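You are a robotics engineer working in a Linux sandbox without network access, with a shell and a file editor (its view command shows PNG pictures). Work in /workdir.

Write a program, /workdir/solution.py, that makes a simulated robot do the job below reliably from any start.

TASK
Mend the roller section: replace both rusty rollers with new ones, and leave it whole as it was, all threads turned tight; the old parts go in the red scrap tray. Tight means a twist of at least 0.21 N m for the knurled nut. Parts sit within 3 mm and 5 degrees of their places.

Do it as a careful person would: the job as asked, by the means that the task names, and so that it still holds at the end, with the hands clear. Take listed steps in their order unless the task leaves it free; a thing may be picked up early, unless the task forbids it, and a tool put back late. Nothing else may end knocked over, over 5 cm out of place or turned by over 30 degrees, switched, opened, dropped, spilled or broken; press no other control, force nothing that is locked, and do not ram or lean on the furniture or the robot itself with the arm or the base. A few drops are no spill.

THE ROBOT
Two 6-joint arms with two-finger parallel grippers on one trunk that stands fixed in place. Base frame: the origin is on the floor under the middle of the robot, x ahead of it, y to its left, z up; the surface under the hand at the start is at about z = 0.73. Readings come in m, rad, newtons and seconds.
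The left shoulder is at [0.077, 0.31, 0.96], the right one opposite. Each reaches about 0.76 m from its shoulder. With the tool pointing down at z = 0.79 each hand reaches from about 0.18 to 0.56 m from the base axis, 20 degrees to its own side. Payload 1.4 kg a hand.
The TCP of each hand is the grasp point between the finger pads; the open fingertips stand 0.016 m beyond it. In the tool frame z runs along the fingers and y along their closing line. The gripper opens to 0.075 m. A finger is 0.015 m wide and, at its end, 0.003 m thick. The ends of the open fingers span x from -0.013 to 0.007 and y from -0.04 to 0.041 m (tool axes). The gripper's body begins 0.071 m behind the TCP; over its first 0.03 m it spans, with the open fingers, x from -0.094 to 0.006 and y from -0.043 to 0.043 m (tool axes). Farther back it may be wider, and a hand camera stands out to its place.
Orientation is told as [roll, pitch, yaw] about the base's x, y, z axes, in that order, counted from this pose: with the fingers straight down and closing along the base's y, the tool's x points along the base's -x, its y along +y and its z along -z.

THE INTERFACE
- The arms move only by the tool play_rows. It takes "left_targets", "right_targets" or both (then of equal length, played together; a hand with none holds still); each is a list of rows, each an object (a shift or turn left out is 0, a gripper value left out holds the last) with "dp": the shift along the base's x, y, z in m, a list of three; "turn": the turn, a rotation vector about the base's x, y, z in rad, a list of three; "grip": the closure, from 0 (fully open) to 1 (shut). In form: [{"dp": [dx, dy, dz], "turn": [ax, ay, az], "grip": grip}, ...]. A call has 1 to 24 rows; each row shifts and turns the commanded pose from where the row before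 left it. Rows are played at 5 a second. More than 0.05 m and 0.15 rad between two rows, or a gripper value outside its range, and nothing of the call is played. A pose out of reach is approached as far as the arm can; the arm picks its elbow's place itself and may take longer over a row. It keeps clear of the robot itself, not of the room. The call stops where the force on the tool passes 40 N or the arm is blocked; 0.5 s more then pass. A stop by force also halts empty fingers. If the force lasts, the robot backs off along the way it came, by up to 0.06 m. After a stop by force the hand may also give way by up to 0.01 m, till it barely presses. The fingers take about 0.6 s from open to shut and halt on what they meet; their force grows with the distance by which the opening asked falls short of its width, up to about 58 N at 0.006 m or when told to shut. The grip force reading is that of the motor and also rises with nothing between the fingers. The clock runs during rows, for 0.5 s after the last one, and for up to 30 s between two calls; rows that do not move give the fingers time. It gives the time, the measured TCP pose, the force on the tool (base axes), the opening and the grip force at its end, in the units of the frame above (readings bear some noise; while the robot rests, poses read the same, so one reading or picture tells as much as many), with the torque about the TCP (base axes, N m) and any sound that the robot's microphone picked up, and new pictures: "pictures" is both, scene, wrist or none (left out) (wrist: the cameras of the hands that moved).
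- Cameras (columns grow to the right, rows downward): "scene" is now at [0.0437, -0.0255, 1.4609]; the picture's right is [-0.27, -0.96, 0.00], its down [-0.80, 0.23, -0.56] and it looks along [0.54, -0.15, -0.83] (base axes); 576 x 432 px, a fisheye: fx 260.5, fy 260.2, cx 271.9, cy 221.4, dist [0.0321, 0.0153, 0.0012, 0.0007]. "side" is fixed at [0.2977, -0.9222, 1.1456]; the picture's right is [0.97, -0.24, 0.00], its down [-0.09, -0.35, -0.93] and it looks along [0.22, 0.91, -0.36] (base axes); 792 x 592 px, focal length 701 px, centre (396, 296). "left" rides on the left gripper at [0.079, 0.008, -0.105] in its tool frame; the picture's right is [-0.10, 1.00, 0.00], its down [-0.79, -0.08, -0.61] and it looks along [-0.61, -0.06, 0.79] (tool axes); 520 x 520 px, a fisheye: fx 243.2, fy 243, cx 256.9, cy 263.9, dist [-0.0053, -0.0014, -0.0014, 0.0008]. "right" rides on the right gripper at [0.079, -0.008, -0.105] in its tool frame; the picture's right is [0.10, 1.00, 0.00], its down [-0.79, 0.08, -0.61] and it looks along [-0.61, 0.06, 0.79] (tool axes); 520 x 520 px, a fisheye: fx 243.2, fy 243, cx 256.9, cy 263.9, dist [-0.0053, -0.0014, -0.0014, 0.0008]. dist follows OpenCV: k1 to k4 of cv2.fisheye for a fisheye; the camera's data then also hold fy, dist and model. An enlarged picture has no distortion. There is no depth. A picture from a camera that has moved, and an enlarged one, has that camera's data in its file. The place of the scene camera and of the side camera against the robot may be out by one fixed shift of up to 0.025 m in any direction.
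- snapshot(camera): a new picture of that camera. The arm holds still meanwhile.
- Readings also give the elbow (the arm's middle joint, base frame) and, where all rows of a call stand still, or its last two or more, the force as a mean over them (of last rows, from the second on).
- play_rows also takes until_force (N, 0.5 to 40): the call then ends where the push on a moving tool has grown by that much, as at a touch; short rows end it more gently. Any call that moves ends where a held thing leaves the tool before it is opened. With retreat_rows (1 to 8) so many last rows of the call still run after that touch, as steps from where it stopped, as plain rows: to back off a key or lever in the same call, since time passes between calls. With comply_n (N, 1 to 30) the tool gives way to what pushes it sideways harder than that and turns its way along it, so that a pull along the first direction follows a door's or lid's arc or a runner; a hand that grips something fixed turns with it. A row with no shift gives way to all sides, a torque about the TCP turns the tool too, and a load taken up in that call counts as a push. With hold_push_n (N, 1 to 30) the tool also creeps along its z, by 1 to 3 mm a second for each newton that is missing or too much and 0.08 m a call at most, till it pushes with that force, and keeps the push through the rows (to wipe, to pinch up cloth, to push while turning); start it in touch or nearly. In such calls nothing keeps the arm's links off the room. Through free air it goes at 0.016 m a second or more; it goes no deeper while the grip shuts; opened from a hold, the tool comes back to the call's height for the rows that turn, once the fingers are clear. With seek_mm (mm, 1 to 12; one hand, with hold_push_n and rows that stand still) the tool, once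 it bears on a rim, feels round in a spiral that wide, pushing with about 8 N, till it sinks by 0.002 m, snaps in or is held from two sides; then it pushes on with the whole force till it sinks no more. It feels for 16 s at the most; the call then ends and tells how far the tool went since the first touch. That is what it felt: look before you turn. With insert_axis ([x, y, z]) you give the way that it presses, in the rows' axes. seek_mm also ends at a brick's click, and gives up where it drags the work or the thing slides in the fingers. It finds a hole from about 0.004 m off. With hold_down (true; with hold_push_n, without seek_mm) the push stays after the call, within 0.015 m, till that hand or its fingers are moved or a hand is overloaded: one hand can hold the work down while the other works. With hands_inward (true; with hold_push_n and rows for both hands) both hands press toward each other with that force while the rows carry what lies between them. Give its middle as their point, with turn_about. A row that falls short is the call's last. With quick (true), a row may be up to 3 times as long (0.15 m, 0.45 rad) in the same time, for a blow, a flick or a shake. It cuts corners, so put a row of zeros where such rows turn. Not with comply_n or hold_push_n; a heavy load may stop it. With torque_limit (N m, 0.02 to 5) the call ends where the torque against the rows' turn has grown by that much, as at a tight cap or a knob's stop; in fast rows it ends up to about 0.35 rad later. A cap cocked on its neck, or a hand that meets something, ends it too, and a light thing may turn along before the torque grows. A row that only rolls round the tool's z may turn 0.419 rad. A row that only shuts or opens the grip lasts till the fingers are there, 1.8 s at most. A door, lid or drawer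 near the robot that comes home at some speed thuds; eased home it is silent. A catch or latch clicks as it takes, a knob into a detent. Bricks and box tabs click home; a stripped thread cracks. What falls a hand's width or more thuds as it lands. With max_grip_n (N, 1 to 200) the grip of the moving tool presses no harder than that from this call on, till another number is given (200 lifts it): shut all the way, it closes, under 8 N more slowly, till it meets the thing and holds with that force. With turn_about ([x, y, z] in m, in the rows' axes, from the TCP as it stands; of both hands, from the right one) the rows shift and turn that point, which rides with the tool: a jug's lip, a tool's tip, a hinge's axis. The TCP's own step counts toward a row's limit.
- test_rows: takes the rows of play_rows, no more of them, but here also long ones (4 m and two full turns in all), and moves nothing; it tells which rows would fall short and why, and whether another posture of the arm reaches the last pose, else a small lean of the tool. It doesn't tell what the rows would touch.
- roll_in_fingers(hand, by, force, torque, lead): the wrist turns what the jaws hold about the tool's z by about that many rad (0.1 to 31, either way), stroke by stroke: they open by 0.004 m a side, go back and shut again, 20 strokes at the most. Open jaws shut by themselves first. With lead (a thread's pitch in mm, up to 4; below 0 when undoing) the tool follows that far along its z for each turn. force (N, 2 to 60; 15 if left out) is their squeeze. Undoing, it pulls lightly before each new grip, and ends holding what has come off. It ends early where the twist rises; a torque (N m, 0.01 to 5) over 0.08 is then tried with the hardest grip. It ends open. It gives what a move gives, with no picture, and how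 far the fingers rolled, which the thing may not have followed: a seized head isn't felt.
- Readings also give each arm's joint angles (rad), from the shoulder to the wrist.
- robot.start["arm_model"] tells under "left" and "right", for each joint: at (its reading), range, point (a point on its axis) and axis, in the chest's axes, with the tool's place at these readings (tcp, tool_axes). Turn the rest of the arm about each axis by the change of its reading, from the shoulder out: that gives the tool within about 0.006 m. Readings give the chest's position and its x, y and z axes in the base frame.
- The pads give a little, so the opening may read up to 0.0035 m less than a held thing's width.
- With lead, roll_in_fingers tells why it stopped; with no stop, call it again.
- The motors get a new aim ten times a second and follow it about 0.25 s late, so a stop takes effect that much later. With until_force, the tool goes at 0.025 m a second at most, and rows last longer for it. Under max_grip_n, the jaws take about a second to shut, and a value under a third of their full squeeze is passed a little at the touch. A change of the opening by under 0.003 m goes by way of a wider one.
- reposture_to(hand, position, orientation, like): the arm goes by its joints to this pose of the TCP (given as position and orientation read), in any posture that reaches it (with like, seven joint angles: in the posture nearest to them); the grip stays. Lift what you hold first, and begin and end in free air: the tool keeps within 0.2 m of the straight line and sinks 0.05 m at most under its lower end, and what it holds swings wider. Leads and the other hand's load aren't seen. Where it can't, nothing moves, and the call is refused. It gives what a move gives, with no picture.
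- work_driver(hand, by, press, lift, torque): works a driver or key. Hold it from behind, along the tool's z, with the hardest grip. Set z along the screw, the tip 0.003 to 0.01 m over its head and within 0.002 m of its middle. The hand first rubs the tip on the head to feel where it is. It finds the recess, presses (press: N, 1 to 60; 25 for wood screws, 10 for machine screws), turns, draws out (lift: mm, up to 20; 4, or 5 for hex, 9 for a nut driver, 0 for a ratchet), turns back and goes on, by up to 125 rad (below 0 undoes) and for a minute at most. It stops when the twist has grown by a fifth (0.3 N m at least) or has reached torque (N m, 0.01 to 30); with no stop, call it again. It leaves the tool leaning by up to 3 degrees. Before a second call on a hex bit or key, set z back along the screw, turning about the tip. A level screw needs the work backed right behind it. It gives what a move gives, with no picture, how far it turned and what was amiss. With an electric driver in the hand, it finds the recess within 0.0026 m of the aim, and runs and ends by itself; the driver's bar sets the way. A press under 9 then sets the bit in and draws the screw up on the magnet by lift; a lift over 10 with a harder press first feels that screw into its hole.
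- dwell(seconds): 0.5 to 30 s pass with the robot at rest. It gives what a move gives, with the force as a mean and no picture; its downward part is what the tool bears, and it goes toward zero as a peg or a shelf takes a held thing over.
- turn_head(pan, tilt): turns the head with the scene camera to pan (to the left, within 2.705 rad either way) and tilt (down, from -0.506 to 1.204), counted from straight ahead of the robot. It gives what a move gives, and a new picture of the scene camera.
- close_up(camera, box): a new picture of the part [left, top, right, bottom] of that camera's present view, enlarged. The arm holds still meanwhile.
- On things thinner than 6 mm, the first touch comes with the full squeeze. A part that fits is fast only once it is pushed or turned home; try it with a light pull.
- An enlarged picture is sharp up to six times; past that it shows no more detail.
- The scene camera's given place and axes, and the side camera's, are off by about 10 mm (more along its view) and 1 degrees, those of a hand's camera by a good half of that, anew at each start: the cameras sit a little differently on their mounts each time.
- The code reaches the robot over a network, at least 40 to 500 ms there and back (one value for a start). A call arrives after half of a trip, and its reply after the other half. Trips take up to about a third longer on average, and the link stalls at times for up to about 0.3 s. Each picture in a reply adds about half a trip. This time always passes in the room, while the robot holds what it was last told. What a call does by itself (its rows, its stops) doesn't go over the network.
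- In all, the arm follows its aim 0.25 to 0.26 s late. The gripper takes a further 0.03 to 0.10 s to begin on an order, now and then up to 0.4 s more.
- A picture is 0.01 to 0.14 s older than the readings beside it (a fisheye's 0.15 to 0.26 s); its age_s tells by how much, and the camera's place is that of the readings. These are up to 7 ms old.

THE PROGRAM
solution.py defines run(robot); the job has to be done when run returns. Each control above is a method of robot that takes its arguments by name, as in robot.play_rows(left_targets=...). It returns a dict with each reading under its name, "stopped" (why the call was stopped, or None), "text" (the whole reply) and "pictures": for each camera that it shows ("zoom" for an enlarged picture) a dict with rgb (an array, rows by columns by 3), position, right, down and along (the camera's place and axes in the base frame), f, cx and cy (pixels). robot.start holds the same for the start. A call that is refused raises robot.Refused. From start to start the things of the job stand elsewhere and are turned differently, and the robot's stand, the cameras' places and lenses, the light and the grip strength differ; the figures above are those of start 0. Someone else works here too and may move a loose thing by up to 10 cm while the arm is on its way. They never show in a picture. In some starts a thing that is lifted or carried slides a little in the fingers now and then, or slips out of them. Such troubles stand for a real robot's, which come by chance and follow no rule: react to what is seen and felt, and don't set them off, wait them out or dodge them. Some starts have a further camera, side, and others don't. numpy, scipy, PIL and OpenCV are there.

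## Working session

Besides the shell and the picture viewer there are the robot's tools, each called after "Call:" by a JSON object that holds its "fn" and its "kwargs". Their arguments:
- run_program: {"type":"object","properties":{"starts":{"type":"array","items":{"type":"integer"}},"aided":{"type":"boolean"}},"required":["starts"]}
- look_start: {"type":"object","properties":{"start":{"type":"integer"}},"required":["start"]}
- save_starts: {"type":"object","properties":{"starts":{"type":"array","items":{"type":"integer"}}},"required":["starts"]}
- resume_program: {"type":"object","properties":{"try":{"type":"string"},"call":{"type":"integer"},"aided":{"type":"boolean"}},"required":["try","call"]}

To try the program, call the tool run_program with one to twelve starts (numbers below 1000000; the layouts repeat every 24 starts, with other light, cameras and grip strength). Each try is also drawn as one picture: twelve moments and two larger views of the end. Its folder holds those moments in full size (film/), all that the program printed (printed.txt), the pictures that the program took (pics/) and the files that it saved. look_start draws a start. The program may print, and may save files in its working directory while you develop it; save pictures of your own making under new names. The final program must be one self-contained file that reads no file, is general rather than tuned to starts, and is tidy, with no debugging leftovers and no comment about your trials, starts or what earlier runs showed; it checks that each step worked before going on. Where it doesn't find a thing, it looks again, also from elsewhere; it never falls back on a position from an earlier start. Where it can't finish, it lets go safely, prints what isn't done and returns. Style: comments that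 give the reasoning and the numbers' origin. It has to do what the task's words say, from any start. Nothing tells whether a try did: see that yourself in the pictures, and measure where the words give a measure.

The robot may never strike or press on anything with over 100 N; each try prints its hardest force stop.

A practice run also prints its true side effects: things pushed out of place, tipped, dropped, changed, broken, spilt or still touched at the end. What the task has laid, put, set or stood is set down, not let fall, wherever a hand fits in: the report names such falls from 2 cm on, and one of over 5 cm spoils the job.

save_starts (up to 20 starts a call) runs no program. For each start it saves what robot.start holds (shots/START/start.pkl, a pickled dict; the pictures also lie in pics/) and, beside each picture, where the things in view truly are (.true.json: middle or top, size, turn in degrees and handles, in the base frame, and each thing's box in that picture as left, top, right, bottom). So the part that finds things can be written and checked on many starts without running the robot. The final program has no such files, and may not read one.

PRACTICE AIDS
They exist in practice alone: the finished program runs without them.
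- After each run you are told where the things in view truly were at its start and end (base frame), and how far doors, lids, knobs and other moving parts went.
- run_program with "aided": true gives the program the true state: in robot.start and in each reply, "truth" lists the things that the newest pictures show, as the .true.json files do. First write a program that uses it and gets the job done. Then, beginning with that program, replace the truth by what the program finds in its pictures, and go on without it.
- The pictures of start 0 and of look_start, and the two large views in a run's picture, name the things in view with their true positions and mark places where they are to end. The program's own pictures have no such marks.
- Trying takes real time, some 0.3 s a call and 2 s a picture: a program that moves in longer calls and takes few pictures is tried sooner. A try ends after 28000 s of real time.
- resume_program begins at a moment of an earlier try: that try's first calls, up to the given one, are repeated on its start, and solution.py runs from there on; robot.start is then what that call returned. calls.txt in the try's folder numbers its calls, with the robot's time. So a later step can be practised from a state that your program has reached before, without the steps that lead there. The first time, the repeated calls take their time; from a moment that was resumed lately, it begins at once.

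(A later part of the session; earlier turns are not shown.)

```bash
cd /workdir; wc -l src/*.py; cat src/p60_job.py
```

```text
     7 src/p00_head.py
   236 src/p10_geom.py
    95 src/p15_parts.py
    54 src/p17_grip.py
   184 src/p20_fit.py
   240 src/p25_find.py
    57 src/p30_kin.py
   316 src/p40_arm.py
   188 src/p50_plan.py
   100 src/p55_nut.py
   262 src/p58_bench.py
   417 src/p60_job.py
  2156 total


def feel_in(arm, goal):
    """Takes the held part past the ledges over its seat by touch, since the pictures may mislead by more than its
    play. It dabs where the seat most likely is; each dab that is stopped rules out the places around it. Returns
    the goal as corrected."""
    thing, level = arm.held, rot(Z * heading(goal[:3, 0]))
    if thing.kind is BAR:
        # It is the lower end of the hole that has to meet the stud, also if the bar is rolled.
        goal = pose(BAR_HEIGHT / 2 * (goal[:3, 2] - Z)) @ goal
    # Where the seat may truly be: along the part, which is the way that the camera looks, across it, and turned.
    seats = np.random.default_rng(0).standard_t(5, (1500, 3)) * (0.002, 0.0009, 0.005)
    belief, drift, guided = np.ones(len(seats)), np.zeros(3), np.zeros(3, bool)

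    def at(offset, height):
        return moved(goal, np.r_[level @ (*offset[:2], height), 0, 0, offset[2]])

    def landing(reach):
        arm.rest()
        off = between(goal, thing.T)
        return np.r_[off[:3] @ level[:, :2], off[5]], off[2] + reach * abs(thing.T[2, 0])

    for ledge, reach, play, push in thing.kind.grip.ledges:
        nearness = np.exp(-0.5 * (((seats[:400, None] - seats) / np.minimum(play, (0.002, 0.002, 0.006))) ** 2).sum(2))
        top, margin = ledge, 0.005 if push else 0.003
        for count in range(10 if guided.any() else 24):
            aim = seats[(nearness @ belief).argmax()]
            over, under = (at(aim - drift, ledge + height) @ inv(arm.grasp) for height in (0.002, -0.007))
            arm.follow(arm.run_up(arm.cal.angles(over)) + arm.line(over, under, 0.015), 1, free=False)
            landed, height = landing(reach)
            if push and height > top - margin:
                # An outstretched arm is so soft that the dab itself presses with hardly a newton.
                arm.follow([arm.cal.angles(under)], 3, free=False, push=push)
                height = landing(reach)[1]
            fits = np.exp(-np.linalg.norm((seats - landed) / play, axis=1) ** 4)
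            if height < top - margin:
                belief *= fits + 0.01
                break
            # A dab that is stopped also tells the ledge's height better than a picture, and where the arm drifts.
            belief *= 1 - 0.9 * fits
            top = np.clip(height, top, ledge + 0.003)
            drift += ~guided * (landed - aim) / min(count + 1.4, 3)
        else:
            raise Setback(f"the {thing.kind.name} did not find its seat")
        # From here on this ledge guides the part, in the directions in which it leaves little play.
        guided = np.array(play) < 0.005
        seats[:, guided] = np.average(seats, 0, belief)[guided]
    return at(np.average(seats, 0, belief) - drift, 0)


STAGES = FIND, UNSCREW, OPEN, SCRAP, FIT, CLOSE, TIGHTEN, CLEAR = (
    "finding the parts", "taking the nuts off", "taking the bars off", "putting the rusty rollers in the tray",
    "fitting the new rollers", "putting the bars back", "screwing the nuts tight", "clearing the hands")


class Job(Bench):
    """The moves of the repair. Each step starts from what is known, so that it can be begun again at any point."""

    def attempt(self, step, *args):
        """Does a step, with new tries after setbacks."""
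        for arm in self.arms:
            arm.aim, arm.shunned = None, []
        for self.setbacks in range(8):
            try:
                if self.setbacks:
                    self.recover()
                return step(*args)
            except (Setback, self.robot.Refused, np.linalg.LinAlgError) as setback:
                reason = str(setback)
        raise GiveUp(reason)

    def recover(self):
        """Brings the working hand into free air, with its load if it still has it."""
        for arm in self.out:
            aim, arm.aim = arm.aim, None
            if aim is not None:
                arm.shunned.append(aim)
            arm.rest()
            start = arm.tool[:3, 3]
            at_work = aim is not None and np.linalg.norm(start - aim[:3, 3]) < 0.045
            if arm.held and arm.width < arm.held.kind.grip.size / 2:
                self.write_off(arm)
            if arm.held and at_work:
                above = raised(aim, arm.held.kind.grip.lift)
                with contextlib.suppress(Setback):
                    arm.glide(above, 0.03, free=False)
                arm.rest()
                if arm.tool[2, 3] < min(start[2] + 0.01, above[2, 3] - 0.025):
                    # What keeps the load from rising also bears it.
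                    self.write_off(arm)
            arm.squeeze = FULL_SQUEEZE
            if arm.held:
                arm.set_width(0.0)
            elif arm.reply[arm.name + "_gripper_force"] > 5:
                arm.set_width(min(arm.width + 0.018, FULL_OPENING))
            if at_work and not arm.held:
                arm.glide(aim @ BACK, 0.04, free=False)
            if arm.tool[2, 3] < TABLE_Z + 0.12:
                above = lifted(arm, arm.q, 0.05)
                arm.follow(route(arm, above, arm.width, []) + arm.run_up(above))

    def write_off(self, arm):
        arm.held.lost = True
        arm.carry(None)

    def holder(self, thing):
        return next((arm for arm in self.arms if arm.held is thing), None)

    def reach(self, arm, thing, T):
        """Puts the open fingers around a thing at the tool pose T, which follows the thing if that is a little off.
        False if something has been moved by more, so that the way has to be planned anew."""
        grip, before, arm.aim = thing.kind.grip, thing.T, T
        self.go(arm, T @ BACK, grip.opening)
        view = self.look(arm)
        changed = self.changes(view, T[:3, 3], thing)
        if not thing.seated or thing.kind is NUT:
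            self.locate(view, thing)
        if changed or miss(before, thing.T, grip.span) > 0.006:
            return False
        T = thing.T @ inv(before) @ T
        arm.settle(T @ BACK, 0.004, 0.03)
        arm.glide(T, 0.04)
        if miss(arm.tool, T, 0.03) < 0.013:
            arm.settle(T, 0.002, 0.03)
        if miss(arm.tool, T, 0.03) > 0.005:
            raise Setback(f"the fingers did not get around the {thing.kind.name}")
        return True

    def seize(self, arm, thing):
        """Grips a thing and lifts it clear; one that sticks is let be."""
        grip, start, was = thing.kind.grip, arm.tool, (thing.T, thing.seated)
        arm.press(self.squeeze_for(thing, thing.T, start))
        if not grip.fits(arm.width):
            raise Setback(f"the fingers did not close on the {thing.kind.name}")
        arm.carry(thing)
        thing.seated = False
        arm.glide(raised(arm.tool, grip.lift), 0.03, free=False)
        arm.rest()
        if thing.T[2, 3] - was[0][2, 3] < 0.35 * grip.lift:
            arm.glide(start, 0.03, free=False)
            self.let_go(arm, grip)
            thing.T, thing.seated = was
            raise Setback(f"the {thing.kind.name} sticks")
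        if arm.squeeze < FULL_SQUEEZE:
            arm.press(FULL_SQUEEZE)
        self.check_grasp(arm)

    def in_section(self, thing, T):
        return clearance(T[None], thing.kind.grip.balls, [self.frame])[0] < 0.004

    def squeeze_for(self, thing, T, tool):
        """A hand that leans across a bar on its stud holds it lightly, so that it can stay upright and slide."""
        leans = thing.kind is BAR and self.in_section(thing, T) and abs(tool[2, 1]) > 0.11
        return int(self.varied((25, FULL_SQUEEZE, 15))[0]) if leans else FULL_SQUEEZE

    def lower(self, arm, goals, costs):
        """Sets the held thing down at the best of some poses. False if none is in reach, and None if something
        there has been moved. A place where it doesn't go down is kept free from then on."""
        thing, grip = arm.held, arm.held.kind.grip
        # Fingertips that only just touch the table do no harm, so the poses are tried 3 mm higher.
        cost = strain(arm, raised(goals, 0.003) @ inv(arm.grasp), grip, self.bodies(thing), costs)
        if not np.isfinite(cost.min()):
            return False
        goal = goals[cost.argmin()]
        above, arm.aim = raised(goal, grip.lift), goal @ inv(arm.grasp)
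        self.go(arm, above @ inv(arm.grasp))
        if self.changes(self.check_grasp(arm), goal[:3, 3], thing):
            return None
        if self.in_section(thing, goal):
            goal = feel_in(arm, goal)
        else:
            arm.settle(above @ inv(arm.grasp), 0.003, grip.span)
        arm.glide(raised(goal, -0.002) @ inv(arm.grasp), 0.025, free=False, rest=1)
        arm.glide(raised(goal, -0.002) @ inv(arm.grasp), 0.025, free=False, push=3.0)
        arm.rest()
        off = thing.T[:3, 3] - goal[:3, 3]
        if off[2] > 0.004 and thing.kind is BAR and self.in_section(thing, goal) and np.hypot(*off[:2]) < 0.006:
            self.jiggle(arm, raised(goal, 0.007) @ inv(arm.grasp))
        elif off[2] > 0.005:
            self.reserved[object()] = thing.at(goal)
            raise Setback(f"the {thing.kind.name} did not go down into its place")
        return True

    def jiggle(self, arm, T):
        """Loosens the fingers from a bar that is on its stud but has caught on the pins, and nudges it to and fro
        around the tool pose T. So it stands upright and slides over them by its own weight."""
        arm.cal.load = 0.0
        arm.set_width(BAR_GRIP.size + 0.006)
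        for side in (0, 1, -1, 1, -1, 0):
            arm.glide(T @ pose(0.008 * side * Y), 0.02, rest=1, free=False)

    def let_go(self, arm, grip):
        thing, arm.squeeze = arm.held, FULL_SQUEEZE
        arm.carry(None)
        thing.T = squared(thing.T, unit(np.cross(Z, thing.T[:3, 0])))
        arm.set_width(grip.opening)
        arm.glide(arm.tool @ BACK, 0.06)

    def places(self, thing, step=0.015, turn=15):
        """Free places on the mat for a thing; near ones are the cheaper."""
        kept_free = [body for owner, body in self.reserved.items() if owner is not thing]
        poses, costs = spots(thing, self.mat, self.bodies(thing) + kept_free, step, turn)
        costs += 5 * np.linalg.norm(poses[:, :3, 3] - thing.T[:3, 3], axis=1)
        costs += 20 * np.maximum(0, np.min([np.linalg.norm(poses[:, :2, 3] - arm.chain.base[:2], axis=1)
                                            for arm in self.arms], 0) - 0.45)
        costs += 0.5 * (1 - poses[:, :3, 0] @ thing.T[:3, 0])
        kept = np.argsort(costs)[:300]
        return poses[kept], costs[kept]

    def plan(self, thing, goals, costs):
        """The arm and the tool pose to take a thing with, and where that arm is to put it: at the goals if one arm
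        can do it all, else at a stop from which either can take it on."""
        grip, obstacles = thing.kind.grip, self.bodies(thing)
        thing.T = raised(thing.T, max(0, rest_height(thing.kind, thing.T, self.beneath(thing)) - thing.T[2, 3]))
        options = []
        for arm in self.arms:
            cost, tools = best_holds(arm, grip, thing.T[None], [0], goals, obstacles)
            cost += costs + (arm not in self.out)
            options.append((cost.min(), arm, tools[cost.argmin()], goals, costs))
        # A way that strains the arm badly is worse than a second pick, which counts as 6.
        if min(option[0] for option in options) > 12:
            stops, onward = self.places(thing, 0.04, 30)
            empty = self.empty_seats(thing) if grip is ROLLER_GRIP else []
            stops, onward = np.array([*stops, *empty]), np.r_[onward, np.zeros(len(empty))]
            onward += 6 + np.min([best_holds(arm, grip, goals, costs, stops, obstacles)[0] for arm in self.arms], 0)
            for arm in self.arms:
                cost, tools = best_holds(arm, grip, thing.T[None], [0], stops, obstacles)
                options.append(((cost + onward).min(), arm, tools[(cost + onward).argmin()], stops, onward))
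        best = min(options, key=lambda option: option[0])
        if not np.isfinite(best[0]):
            raise Setback(f"no way was found to move the {thing.kind.name}")
        return best[1:]

    def move(self, thing, choose_goals, done):
        """Takes a thing toward the poses that `choose_goals` gives with their costs, until it is seen to be `done`."""
        grip, stuck = thing.kind.grip, self.setbacks % 3 == 0 < self.setbacks and self.holder(thing)
        for _ in range(10):
            self.search(thing)
            arm = self.holder(thing)
            if arm is None and done(thing):
                return
            stops, costs = goals, _ = choose_goals(thing)
            if arm is None:
                arm, T, stops, costs = self.plan(thing, goals, costs)
                if not self.reach(arm, thing, T):
                    continue
                self.seize(arm, thing)
            # After three setbacks, a thing still in the hand is put on the mat, to be taken with another hold.
            down = (arm is not stuck) and self.lower(arm, *variants(grip, stops, costs))
            stuck = None
            if down is False:
                down = self.lower(arm, *variants(grip, *self.places(thing, 0.03, 30)))
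            if down is False:
                raise Setback(f"the {thing.kind.name} can't be set down as it is held")
            if down:
                self.let_go(arm, grip)
                self.locate(self.look(arm), thing)
        raise Setback(f"the {thing.kind.name} did not get to its place")

    def reserve(self, bars):
        """Keeps places free for both bars, lest the first one or a nut is parked where it leaves no room."""
        options = []
        for bar in bars:
            poses, costs = self.places(bar)
            others = self.bodies(bar, *self.all_of(NUT))
            costs += np.min([best_holds(arm, BAR_GRIP, bar.T[None], [0], poses, others)[0] for arm in self.arms], 0)
            options.append((poses, np.minimum(costs, 99)))
        (firsts, first_costs), (seconds, second_costs) = options
        gaps = np.array([clearance(seconds, BAR_GRIP.balls, [bars[0].at(T)], 0.06) for T in firsts])
        total = first_costs[:, None] + second_costs + np.where(gaps > 0.02, (0.025 / gaps.clip(0.02)) ** 2, 99)
        i, j = np.unravel_index(total.argmin(), total.shape)
        self.reserved = {bars[0]: bars[0].at(firsts[i]), bars[1]: bars[1].at(seconds[j])}

    def park(self, thing):
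        """Lays a part on the mat, clear of the section."""
        def parked(thing):
            return not self.in_section(thing, thing.T) and thing.T[2, 3] < TABLE_Z + thing.kind.rest + 0.008

        self.move(thing, self.places, parked)
        self.reserved.pop(thing, None)

    def scrap(self, roller):
        tray, olds = self.all_of(TRAY)[0], self.all_of(OLD_ROLLER)

        def inside(thing):
            """Both ends of the axle are within the walls and under their rim."""
            return np.all(np.abs(apply(inv(tray.T) @ thing.T, (-0.1 * X, 0.1 * X))) < (0.121, 0.076, 0.04))

        def goals(thing):
            poses, costs = tray_places(self.arms, tray, self.bodies(thing), not any(map(inside, olds)))
            if not len(poses):
                raise Setback("there is no room in the tray")
            return poses, costs

        if self.holder(roller) is None:
            self.search(tray)
            self.locate(self.look_at(tray.T[:3, 3], self.varied((0.0, 0.6, -0.6))[0]), tray)
        self.move(roller, goals, inside)

    def seat(self, part):
        """Puts a part in its place in the section and makes sure that it sits there."""
        self.move(part, lambda thing: (thing.home[None], np.zeros(1)), lambda thing: misfit(thing) < 1)
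        part.seated = True
        if part.kind is BAR:
            part.T = part.home

    def wrench(self, nut):
        options = [(*turning(arm, nut.home[:3, 3], self.bodies(nut)), arm) for arm in self.arms]
        merit, grasp, window, arm = max(options, key=lambda option: option[0] + (option[3] in self.out))
        if grasp is None:
            raise GiveUp("a nut is out of reach")
        return Wrench(arm, nut, grasp, window)

    def wrench_on(self, nut):
        """A hand around a nut that is on its stud."""
        wrench = self.wrench(nut)
        if not self.reach(wrench.arm, nut, wrench.nut_at(wrench.middle, wrench.turns) @ wrench.grasp):
            raise Setback("the nut is not as it was")
        wrench.gauge()
        return wrench

    def take_off(self, nut):
        self.search(nut)
        if nut.seated:
            wrench = self.wrench_on(nut)
            wrench.undo()
            self.check_grasp(wrench.arm)
        self.park(nut)

    def put_on(self, nut):
        """Brings a nut to its stud and starts it on the thread."""
        wrench = self.wrench(nut)
        arm = wrench.arm
        if self.holder(nut) is None:
            cost = strain(arm, nut.T @ NUT_GRIP.alike @ wrench.grasp, NUT_GRIP, self.bodies(nut))
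            nut.T = nut.T @ NUT_GRIP.alike[cost.argmin()]
            if not self.reach(arm, nut, nut.T @ wrench.grasp):
                raise Setback("the nut has been moved")
            self.seize(arm, nut)
        starts = np.array([wrench.nut_at(a, THREAD_TURNS) for a in np.linspace(wrench.middle, wrench.last, 4)])
        if not self.lower(arm, starts, 0.1 * np.arange(4)):
            raise Setback("the nut can't be brought over its stud")
        self.check_grasp(arm)
        off = nut.T[:3, 3] - starts[0, :3, 3]
        if off[2] > 0.003 or abs(off @ arm.tool[:3, 1]) > 0.003:
            raise Setback("the nut did not slip over its stud")
        arm.carry(None)
        # The stud now holds the nut, so where that is felt to be is surer than any picture.
        nut.seated, wrench.turns, wrench.centre[:2] = True, THREAD_TURNS, nut.T[:2, 3]
        return wrench

    def screw_on(self, nut):
        self.search(nut)
        wrench = self.wrench_on(nut) if nut.seated else self.put_on(nut)
        wrench.do_up()
        wrench.swing(wrench.middle)
        wrench.arm.glide(wrench.arm.tool @ BACK, 0.06)
        self.locate(self.look(wrench.arm), nut)
        if misfit(nut) > 0.8:
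            self.wrench_on(nut).undo()
            raise Setback("the nut jammed above its seat")

    def put_down(self, arm):
        """Lowers the hand until its load stands on something, and lets go."""
        while arm.held:
            before = arm.tool
            with contextlib.suppress(Setback):
                arm.glide(raised(before, -0.012), 0.025, free=False)
            if before[2, 3] - arm.tool[2, 3] < 0.004:
                self.let_go(arm, arm.held.kind.grip)

    def abandon(self):
        """Sets down what a hand still holds, on the mat or else right under it, and takes the hands away."""
        steps = [step for arm in self.arms if arm.held for step in ((self.park, arm.held), (self.put_down, arm))]
        for step in steps + [(self.stow, arm) for arm in self.arms]:
            with contextlib.suppress(GiveUp):
                self.attempt(*step)

    def steps(self):
        """The repair as (stage, step, arguments); the parts are known after the first step."""
        yield FIND, self.survey
        for arm in sorted(self.arms, key=lambda arm: -np.linalg.norm(self.frame.T[:3, 3] - arm.chain.base)):
            yield FIND, self.calibrate, arm
        for thing in self.spares + self.all_of(TRAY):
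            yield FIND, self.search, thing
        nuts, bars, olds = (self.all_of(kind) for kind in (NUT, BAR, OLD_ROLLER))
        yield FIND, self.reserve, bars
        for nut in nuts:
            yield UNSCREW, self.take_off, nut
        for bar in bars:
            yield OPEN, self.park, bar
        for old in olds:
            yield SCRAP, self.scrap, old
        if self.spares[0].home is None:
            # The seats are in the order of v, so the spares' ways don't cross.
            self.spares.sort(key=lambda spare: apply(inv(self.frame.T), spare.T[:3, 3])[1])
        for spare, old in zip(self.spares, olds):
            spare.home = old.home
            yield FIT, self.seat, spare
        for bar in bars[::-1]:
            yield CLOSE, self.seat, bar
        for nut in nuts[::-1]:
            yield TIGHTEN, self.screw_on, nut
        for arm in self.arms:
            yield CLEAR, self.stow, arm


def run(robot):
    job = Job(robot)
    for stage, *step in job.steps():
        try:
            job.attempt(*step)
        except GiveUp as reason:
            job.abandon()
            print(f"Stopped: {reason}. Not done: {', '.join(STAGES[STAGES.index(stage):])}.")
            return
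    print("Both rusty rollers are replaced and in the scrap tray, and both nuts are tight.")
```

```bash
cd /workdir; cat src/p58_bench.py src/p50_plan.py
```

```text
class GiveUp(Exception):
    """A step can't be done."""


class Bench:
    """What is known of the things on the table, and the looking that keeps it true."""

    # The square of the table that the arms can reach.
    MIDDLE, HALF = np.array([0.45, 0.08]), 0.7

    def __init__(self, robot):
        self.robot = robot
        self.arms = [Arm(robot, name) for name in ("right", "left")]
        self.out = list(self.arms)
        self.fixtures, self.things, self.spares, self.reserved = [ROOM], [], [], {}
        self.frame, self.mat = None, None
        self.scene_fix = np.eye(4)
        self.setbacks = 0

    def bodies(self, *without):
        return [b for b in self.fixtures + [t for t in self.things if not t.lost] if b not in without]

    def all_of(self, kind):
        return [t for t in self.things if t.kind is kind]

    def varied(self, choices):
        """The choices in an order that changes with each setback, so that a new try looks from elsewhere."""
        return np.roll(choices, -self.setbacks)

    def travel(self, arm, q, width=None):
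        run_up = arm.run_up(q)
        arm.follow(route(arm, run_up[0], max(arm.width, width or 0), self.bodies(arm.held)) + run_up[1:], width=width)

    def stow(self, arm):
        """Swings an arm out to its own side, where it is clear of the other one and of the scene camera's view."""
        if arm in self.out:
            yaw = np.sign(arm.chain.base[1]) * np.radians(75)
            place = arm.chain.base + rot(Z * yaw) @ (0.33, 0, 0.08)
            self.travel(arm, arm.cal.angles(pose(place, tool_axes(yaw, 0.26))))
            self.out.remove(arm)

    def go(self, arm, T, width=None):
        """Takes a tool to a pose over the table; only one arm is there at a time."""
        for other in self.arms:
            if other is not arm:
                self.stow(other)
        self.out = [arm]
        self.travel(arm, arm.cal.angles(T), width)

    def enlarged(self, whole, points):
        pixels = whole.project(points)
        corners = np.clip([pixels.min(0), pixels.max(0)], 0, np.array(whole.rgb.shape[1::-1]) - 1).astype(int)
        view = View(self.robot.close_up(camera="scene", box=corners.ravel().tolist())["pictures"]["zoom"])
        view.T = self.scene_fix @ view.T
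        return view

    def scene(self):
        """The whole table from the head, and enlarged views of its right, middle and left."""
        for arm in self.arms:
            self.stow(arm)
        whole = View(self.robot.turn_head(pan=float(self.varied((0.1, -0.1, 0.3))[0]), tilt=1.0)["pictures"]["scene"])
        whole.T = self.scene_fix @ whole.T
        return [whole] + [self.enlarged(whole, [(x, y, TABLE_Z) for x in (0.15, 0.45, 0.8) for y in ys])
                          for ys in ((-0.65, -0.15), (-0.25, 0.3), (0.2, 0.8))]

    def find_section(self, views):
        """Finds the section by its yellow bars. That it stands level on the table also corrects the scene camera."""
        score, F = TopView(views, TABLE_Z + 0.06, self.MIDDLE, self.HALF).matches(FRAME_PATTERN, HALF_TURN, 1)[0]
        F[2, 3] = TABLE_Z
        if F[:2, 0] @ F[:2, 3] < 0:
            F = F @ turned(Z * np.pi)
        view = self.enlarged(views[0], apply(F, [(u, v, 0.03) for u in (-0.16, 0.16) for v in (-0.22, 0.22)]))
        fixed = [Body(frame_solids(), F)] + [Thing(BAR, F @ seat, True) for seat in BAR_SEATS]
        motion, share, _ = fit(view, fixed, [], F[:3, 3], spread((0.012, 0.012, 0.015), (1, 1, 2)))
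        F = motion @ F
        rust = [colour_share(view, Thing(OLD_ROLLER, F @ seat), []) for seat in ROLLER_SEATS]
        if score < 0.35 or share < 0.4 or sorted(rust)[2] < 0.3:
            raise Setback("the roller section was not found")
        parts = [Thing(OLD_ROLLER if r >= sorted(rust)[2] else NEW_ROLLER, F @ seat, True)
                 for r, seat in zip(rust, ROLLER_SEATS)]
        parts += [Thing(kind, F @ seat, True) for kind, seats in ((BAR, BAR_SEATS), (NUT, NUT_SEATS)) for seat in seats]
        frame = Body(frame_solids(), F)
        motion = fit(view, [frame, *parts], [], F[:3, 3], spread(0.005, 1), np.zeros(6))[0]
        F = motion @ F
        level = moved(np.eye(4), np.r_[0, 0, 0, np.cross(F[:3, 2], Z)], view.T[:3, 3])
        level = raised(level, TABLE_Z - apply(level, F[:3, 3])[2])
        for body in (frame, *parts):
            body.home = body.T = level @ motion @ body.T
        for each in views:
            each.T = level @ each.T
        self.scene_fix, self.frame = level @ self.scene_fix, frame
        self.fixtures, self.things = [ROOM, frame], parts

    def survey(self):
        views = self.scene()
        self.find_section(views)
        self.mat = Mat(views, self.MIDDLE, self.HALF)
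        # The leaflet stands behind the section and faces the robot; it is only an obstacle.
        top = TopView(views, TABLE_Z, apply(self.frame.T, (0.18, 0, 0)), 0.4, self.bodies(ROOM))
        score, T = top.matches(LEAFLET_PATTERN, heading(self.frame.T[:3, 0]) + np.radians(np.arange(-24, 25, 3)), 1)[0]
        if score > 0.3:
            self.fixtures.append(Body(leaflet_solids(), T))
        loose = [Thing(kind, self.frame.T, lost=True) for kind in (TRAY, CRADLE, NEW_ROLLER, NEW_ROLLER)]
        self.things += loose
        self.spares = loose[2:]
        # Spares cover a part of their cradle and are raised by it, so these get a second look.
        for thing in loose + loose[1:]:
            self.spot(thing, views, self.MIDDLE, self.HALF)
        self.mat.survey(self.bodies(ROOM))

    def others(self, thing):
        """What may hide a thing in a picture."""
        return self.bodies(thing, ROOM) + [arm.body() for arm in self.out]

    def empty_seats(self, thing):
        """The places in the section that such a thing fits and that no other one fills."""
        seats = {NUT_GRIP: NUT_SEATS, BAR_GRIP: BAR_SEATS, ROLLER_GRIP: ROLLER_SEATS}.get(thing.kind.grip, [])
        taken = [t.T[:3, 3] for t in self.things if t.kind.grip is thing.kind.grip and t is not thing and not t.lost]
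        return [T for T in (self.frame.T @ seat for seat in seats)
                if all(np.linalg.norm(place - T[:3, 3]) > 0.02 for place in taken)]

    def beneath(self, thing):
        """What a thing may lie in; a nut would not show in the black cradle."""
        return [t for t in self.things if t.kind.bed and t is not thing and not t.lost
                and (t.kind, thing.kind) != (CRADLE, NUT)]

    def hunt(self, thing, views, centre, half):
        beneath = self.beneath(thing)
        known = [body for body in self.others(thing) if body not in beneath]
        T, share = hunt(views, thing.kind, known, beneath, centre, half, self.mat)
        # A thing that looks the same both ways round has most likely turned the lesser way.
        return (T @ turned(Z * np.pi) if T is not None and T[:3, 0] @ thing.T[:3, 0] < 0 else T), share

    def spot(self, thing, views, centre, half):
        """Hunts for a thing in these views; True if it was found."""
        T = self.hunt(thing, views, centre, half)[0]
        if T is not None:
            thing.T, thing.lost = T, False
        return T is not None

    def seated_sighting(self, view, thing):
        """A part's pose and share of edges if the view shows it in one of its seats, or above that on the stud or
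        the pins; else None and 0."""
        best = None, 0.0
        for seat in self.empty_seats(thing):
            for height in {NUT: [0.003], BAR: [0, PIN_TOP - RAIL_TOP]}.get(thing.kind, [0]):
                T, share = refine(view, Thing(thing.kind, raised(seat, height)), self.others(thing),
                                  ON_STUD if thing.kind is NUT else None)
                if share > max(best[1], 0.6) and np.all(np.abs(T[:3, 3] - seat[:3, 3]) < (0.004, 0.004, 0.013)):
                    best = T, share
        return best

    def spot_seated(self, thing, view):
        T = self.seated_sighting(view, thing)[0]
        if T is not None:
            thing.T, thing.lost, thing.seated = T, False, thing.kind is NUT
        return T is not None

    def look(self, arm, mount=False):
        """A picture from a hand. The section, where it shows, corrects the arm's calibration."""
        view = arm.look()
        if mount and not arm.learn_mount(view):
            raise Setback("the fingers were not seen")
        section = [self.frame] + [t for t in self.things if t.seated]
        view.placed = arm.learn_pose(view, section, self.bodies(ROOM, *section))
        return view

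    def look_at(self, point, swing, arm=None, mount=False):
        arm = arm or self.nearest_arm(point)
        T = vantage(arm, point, swing, self.bodies())
        if T is None:
            raise Setback("there is no place to look from")
        self.go(arm, T, FULL_OPENING)
        return self.look(arm, mount)

    def calibrate(self, arm):
        """Views of the section from three sides tell the arm's errors apart, and may show what it hid before."""
        arm.cal = Calibration(arm.chain, arm.cal.mount)
        for i, swing in enumerate(self.varied((0.0, 0.9, -0.9))):
            view = self.look_at(self.frame.T[:3, 3], swing, arm, i == 0)
            if not view.placed:
                raise Setback(f"the {arm.name} hand's camera did not find the section")
            for thing in self.things:
                if thing.lost and thing.kind is not CRADLE and i > 0:
                    self.spot(thing, [view], self.frame.T[:3, 3], 0.35)

    def nearest_arm(self, point):
        return min(self.arms, key=lambda arm: np.linalg.norm(point - arm.chain.base))

    def sighting(self, view, thing):
        """A thing's pose in a hand's view, or None, and the share of its edges found there. A loose thing may
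        have been moved by a hand's width."""
        T, share = refine(view, thing, self.others(thing), ON_STUD if thing.seated and thing.kind is NUT else None)
        best = T if share else None, share
        if thing.kind is BAR and not thing.seated and np.linalg.norm(thing.T[:3, 3] - thing.home[:3, 3]) < 0.03:
            best = max(best, self.seated_sighting(view, thing), key=lambda option: option[1])
        if best[1] < 0.7 and not thing.seated:
            other = self.hunt(thing, [view], thing.T[:3, 3], 0.28)
            if other[0] is not None and other[1] >= 1.1 * best[1]:
                best = other
        return best

    def locate(self, view, thing):
        T = self.sighting(view, thing)[0]
        if T is None:
            thing.lost, thing.seated = True, False
            raise Setback(f"the {thing.kind.name} is not where it was")
        thing.T = T

    def changes(self, view, point, but):
        """Whether the view shows that one of the loose things around a point has been moved, which is noted.
        Things that are half hidden or seen at under 25 degrees are too easily mistaken, and are left as they are."""
        changed = False
        for thing in self.things:
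            sight = thing.T[:3, 3] - view.T[:3, 3]
            if thing is but or thing.seated or thing.lost or np.linalg.norm(thing.T[:3, 3] - point) > 0.25:
                continue
            if unit(sight)[2] < -0.42 and len(showing(view, thing, self.others(thing))) > 120:
                T, share = self.sighting(view, thing)
                # A fit is the less exact the farther off the thing is, and the cradle's edges are faint.
                doubt = 0.004 + 0.05 * np.linalg.norm(sight) + 0.005 * (thing.kind is CRADLE)
                if share > 0.65 and apart(T, thing) > doubt and np.linalg.norm(T[:3, 3] - thing.T[:3, 3]) < 0.14:
                    thing.T, changed = T, True
        return changed

    def search(self, thing):
        """Looks for a thing if it is lost: around its last place, from the head, then all over the mat."""
        def found_near(point, swing):
            view = self.look_at(point, swing)
            return self.spot_seated(thing, view) or self.spot(thing, [view], point, 0.35)

        if not thing.lost or any(found_near(thing.T[:3, 3], swing) for swing in self.varied((0.0, 0.8, -0.8))):
            return
        if self.spot(thing, self.scene(), self.MIDDLE, self.HALF):
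            return
        places = [apply(self.frame.T, (u, v, 0)) for v in (-0.4, -0.15, 0.15, 0.4) for u in (-0.15, 0.1)]
        if not any(found_near(place, 0.0) for place in places):
            raise GiveUp(f"a {thing.kind.name} could not be found")

    def check_grasp(self, arm):
        """Measures how the held thing sits in the fingers, and returns the view. The fingers keep it centred and
        square between them; it has slid only if a wider search fits clearly better than its last place does."""
        thing, view = arm.held, self.look(arm)
        tool, others = arm.tool, self.others(thing)
        thing.T = squared(thing.T, tool[:3, 1])
        thing.T = pose(-tool[:3, 1] * apply(inv(tool), thing.T[:3, 3])[1]) @ thing.T
        best = np.eye(4), 0.0
        for scale, first, margin in ((0.5, np.zeros(6), 0), (1, None, 0.06), (2.5, None, 0.12)):
            root = scale * spread(*thing.kind.grip.slide, tool) + spread(0.0006, 0.4, tool)
            root[:3] += np.cross(root[3:].T, thing.T[:3, 3] - tool[:3, 3]).T
            motion, share, _ = fit(view, [thing], others, thing.T[:3, 3], root, first)
            if share - margin > best[1]:
                best = motion, share - margin
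            if best[1] > 0.8:
                break
        if best[1] < 0.35:
            raise Setback(f"the {thing.kind.name} does not show in the fingers as it should")
        thing.T = best[0] @ thing.T
        arm.carry(thing)
        return view


# The empty hand comes and goes along its own axis over this length, from where its camera sees the thing well.
BACK = pose((0, 0, -0.05))


def raised(T, height):
    return pose(height * Z) @ T


def squared(T, across):
    """The pose T, turned the least that lays its y axis along a line."""
    turn = np.cross(T[:3, 1], across) * np.sign(T[:3, 1] @ across)
    return moved(T, np.r_[0, 0, 0, turn / np.sinc(np.arcsin(min(np.linalg.norm(turn), 1)) / np.pi)])


def reach_cost(arm, *ways):
    """How near the joints come to their ends in any of these like arrays of tool poses; infinite if too near."""
    room = np.min([arm.chain.room(arm.cal.postures(way.reshape(-1, 4, 4))) for way in ways], 0)
    # The margin leaves room for the dead bands and for a change of the calibration.
    return np.where(room.min(1) > 0.05, 3 * np.exp(-room / 0.15).sum(1), np.inf).reshape(ways[0].shape[:-2])


def crowding(widths, obstacles, *ways):
    """How near the hand comes to the obstacles, at any of some openings, in any of these like arrays of tool poses."""
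    balls = np.unique(np.vstack([hand_balls(width) for width in widths]), axis=0)
    gap = np.min([clearance(way.reshape(-1, 4, 4), balls, obstacles) for way in ways], 0)
    return np.where(gap > 0.001, (0.003 / np.maximum(gap, 0.001)) ** 2, np.inf).reshape(ways[0].shape[:-2])


def strain(arm, poses, grip, obstacles, cost=0.0, batch=900):
    """Adds to `cost` how awkward each tool pose is, with the ways into it and out of it. In each row of poses the
    most promising are tried against the obstacles, a batch at a time, only until one of them is clear. Poses
    like one in which the hand has failed before cost more, so that a new try goes another way."""
    for T in arm.shunned:
        cost = cost + 2.5 * np.exp(-(((poses - T) * (2, 2, 2, 50)) ** 2).sum((-2, -1)))
    slant = np.arccos(np.clip(-poses[..., 2, 2], -1, 1))
    cost = cost + slant ** 2 + reach_cost(arm, poses, raised(poses, grip.lift), poses @ BACK)
    rank = np.argsort(np.argsort(cost, -1), -1) // batch
    total = np.full(cost.shape, np.inf)
    for turn in range(8):
        tried = np.isfinite(cost) & (rank == turn) & np.isinf(total.min(-1, keepdims=True))
        some = poses[tried]
        total[tried] = cost[tried] + crowding(grip.widths, obstacles, some, raised(some, grip.lift), some @ BACK)
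    return total


def best_holds(arm, grip, here, costs, there, obstacles):
    """For each pose `there`, the cost of the best hold that serves it and one of the poses `here`, which have
    their own `costs`, and the tool's pose at the latter."""
    here, costs = variants(grip, here, costs)
    poses = here @ grip.holds[:, None]
    travel = 0.1 * np.abs(arm.cal.postures(poses.reshape(-1, 4, 4)) - arm.q).sum(1).reshape(poses.shape[:2])
    cost = strain(arm, poses, grip, obstacles, grip.costs[:, None] + costs + travel, 14)
    poses, cost = poses[np.arange(len(poses)), cost.argmin(1)], cost.min(1)
    kept = np.argsort(cost)[:max(8, 100000 // (len(there) * len(grip.alike)))]
    far = (there[:, None, None] @ grip.alike[:, None] @ grip.holds[kept]).reshape(len(there), -1, 4, 4)
    cost = np.add.outer(grip.alike_costs, cost[kept]).ravel()
    total = strain(arm, far, grip, obstacles, cost, max(4, 1500 // len(there)))
    return total.min(1), poses[kept[total.argmin(1) % len(kept)]]


def variants(grip, poses, costs):
    """All the poses that come to the same as these, with their costs."""
    return (poses[:, None] @ grip.alike).reshape(-1, 4, 4), np.add.outer(costs, grip.alike_costs).ravel()


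def misfit(part):
    """How far a part is from its home, as a share of the 3 mm and 5 degrees allowed."""
    if part.kind is BAR:
        # A picture is less sure of a bar's place than its pins are: it is home if both ends are down around them.
        off = apply(part.T, (-PIN_V * X, PIN_V * X)) - apply(part.home, (-PIN_V * X, PIN_V * X))
        return np.abs(off @ part.home[:3, :3] / (0.006, 0.003, 0.005)).max()
    axis = 2 if part.kind is NUT else 0
    angle = np.arcsin(min(1, np.linalg.norm(np.cross(part.T[:3, axis], part.home[:3, axis]))))
    return max(np.linalg.norm(part.T[:3, 3] - part.home[:3, 3]) / 0.003, np.degrees(angle) / 5)


def apart(T, thing):
    """How far a thing's middle or its ends are from where the pose T would put them, either way round."""
    skew = np.linalg.norm(np.cross(T[:3, 0], thing.T[:3, 0])) * (thing.kind is not NUT)
    return np.linalg.norm(T[:3, 3] - thing.T[:3, 3]) + skew * thing.high[0]


def spots(thing, mat, obstacles, step, turn):
    """Poses in which a thing can lie on the free mat, `step` m and `turn` degrees apart, with a cost for each."""
    grip = thing.kind.grip
    every = max(1, round(step / mat.cell))
    places = mat.points[::every, ::every][mat.space[::every, ::every] > 0.02] + thing.kind.rest * Z
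    turns = np.radians(np.arange(-90, 90, turn)) if grip.span > 0.05 else [0.0]
    poses = np.concatenate([np.tile(turned(Z * (heading(thing.T[:3, 0]) + a)), (len(places), 1, 1)) for a in turns])
    poses[:, :3, 3] = np.tile(places, (len(turns), 1))
    centres = poses[:, None, :3, 3] + poses[:, None, :3, 0] * grip.balls[:, :1]
    room = (mat.room(centres) - grip.balls[:, 3]).min(1)
    poses, room = poses[room > 0.01], room[room > 0.01]
    room = np.minimum(room, clearance(poses, grip.balls, [b for b in obstacles if b is not ROOM], 0.06))
    poses, room = poses[room > 0.01], room[room > 0.01]
    return poses, (0.025 / room) ** 2


def tray_places(arms, tray, obstacles, first):
    """Poses for a roller on the tray's floor. For the `first`, the cost is that of the best place it leaves."""
    grip = ROLLER_GRIP
    poses = np.array([tray.T @ pose((x, y, 0.0235), rot(Z * yaw)) for x in (-0.013, 0, 0.013)
                      for y in np.linspace(-0.04, 0.04, 7) for yaw in (-0.15, 0, 0.15)])
    poses = poses[clearance(raised(poses, 0.004), grip.balls, obstacles) > 0.003]
    costs = 0.01 / clearance(raised(poses, 0.015), grip.balls, obstacles)
    if first:
        tools = (poses[:, None, None] @ grip.alike[:, None] @ grip.holds).reshape(len(poses), -1, 4, 4)
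        cost = np.min([strain(arm, tools, grip, obstacles, np.tile(grip.costs, len(grip.alike)), 25) for arm in arms], 0)
        place, _ = able = np.nonzero(np.isfinite(cost))
        for i, T in enumerate(poses):
            there = [Thing(OLD_ROLLER, T)]
            apart = (clearance(poses, grip.balls, there) > 0.008)[place]
            left = cost[able][apart] + crowding([grip.opening + 0.004], there, tools[able][apart])
            costs[i] += min(left.min(initial=np.inf), 30)
    return poses, costs - costs.min(initial=np.inf)


def turning(arm, centre, obstacles):
    """The best way for this arm to turn a nut on its stud: a merit, the hold, and the run of headings (rad)."""
    headings = heading(centre - arm.chain.base) + np.radians(np.arange(-150, 151, 5))
    nuts = np.array([pose(centre, rot(Z * a)) for a in headings])
    best = -np.inf, None, None
    for grasp, cost in zip(NUT_GRIP.holds, NUT_GRIP.costs):
        ways = nuts @ grasp, raised(nuts @ grasp, 0.024)
        awkward = reach_cost(arm, *ways) + crowding(NUT_GRIP.widths, obstacles, *ways)
        for first, last in np.flatnonzero(np.diff(np.r_[0, awkward < 3.5, 0])).reshape(-1, 2):
            merit = min(last - first - 1, 36) / 8 - cost - 2 * np.median(awkward[first:last])
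            if last - first > 8 and merit > best[0]:
                best = merit, grasp, (headings[first], headings[last - 1])
    return best


def vantage(arm, point, swing, obstacles):
    """A tool pose from which the hand's camera looks at a point, turned by `swing` against the line from the
    shoulder; the nearest that is easy to reach."""
    toward = heading(point - arm.chain.base)
    poses, costs = [], []
    for back in np.arange(0, 0.5, 0.04):
        for height in (0.15, 0.19, 0.23):
            for lean in (0.0, 0.35):
                for share in (1.0, 0.5):
                    place = point * (1, 1, 0) - back * rot(Z * toward) @ X + (TABLE_Z + height) * Z
                    poses.append(pose(place, tool_axes(toward + share * swing, lean)))
                    # The camera looks 37 degrees ahead of the fingers; the best view lies just beyond them.
                    seen = unit(apply(inv(poses[-1] @ arm.cal.mount), point))
                    costs.append(6 * back + 8 * height + 2 * (1 - share) + 3 * np.sum((seen[:2] - (0, -0.1)) ** 2))
    poses = np.array(poses)
    cost = costs + reach_cost(arm, poses) + 100 * crowding([FULL_OPENING], obstacles, poses)
    return poses[cost.argmin()] if np.isfinite(cost.min()) else None


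def lifted(arm, q, rise):
    """A posture with the tool higher up; an outstretched arm can only rise if it also draws back."""
    T = arm.cal.tool(q)
    out = (T[:3, 3] - arm.chain.base) * (1, 1, 0)
    T[:3, 3] += rise * Z - unit(out) * np.clip(np.linalg.norm(out) - 0.38, 0, rise)
    return np.clip(arm.cal.postures(T[None])[0], *(arm.chain.limits + [[0.06], [-0.06]]))


def route(arm, goal, width, obstacles):
    """Postures, one for each row, that take the arm and its load to a posture: straight by its joints if that
    keeps clear of the obstacles, else over them."""
    balls = hand_balls(width)
    if arm.held:
        load = arm.held.kind.grip.balls
        balls = np.vstack([balls, np.column_stack([apply(arm.grasp, load[:, :3]), load[:, 3]])])

    # Someone may have put a loose thing anywhere on the table, so ways stay above the tallest of them.
    obstacles = obstacles and [*obstacles, Body(ROOM.solids[:1], pose(0.03 * Z))]
    best = -np.inf, None
    for rise in (0, 0.025, 0.05, 0.08, 0.12, 0.17):
        corners = [arm.q, lifted(arm, arm.q, rise), lifted(arm, goal, rise), goal] if rise else [arm.q, goal]
        postures = []
        for a, b in zip(corners, corners[1:]):
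            # These steps keep the tool under about 0.2 m and 0.6 rad a second.
            count = 1 + int(np.max(np.abs(b - a) / (0.07, 0.07, 0.09, 0.11, 0.11, 0.12)))
            postures += [a + (b - a) * (i + 1) / count for i in range(count)]
        poses = np.array([arm.tool] + [arm.cal.tool(q) for q in postures])
        gaps = clearance(poses, balls, obstacles)
        ends = [0.7 * gaps[i] + 0.3 * np.linalg.norm(poses[:, :3, 3] - poses[i, :3, 3], axis=1) for i in (0, -1)]
        spare = np.min((gaps - np.minimum(np.minimum(*ends), 0.022))[1:-1], initial=1)
        if spare > best[0]:
            best = spare, postures
        if spare >= 0:
            break
    return best[1]
```

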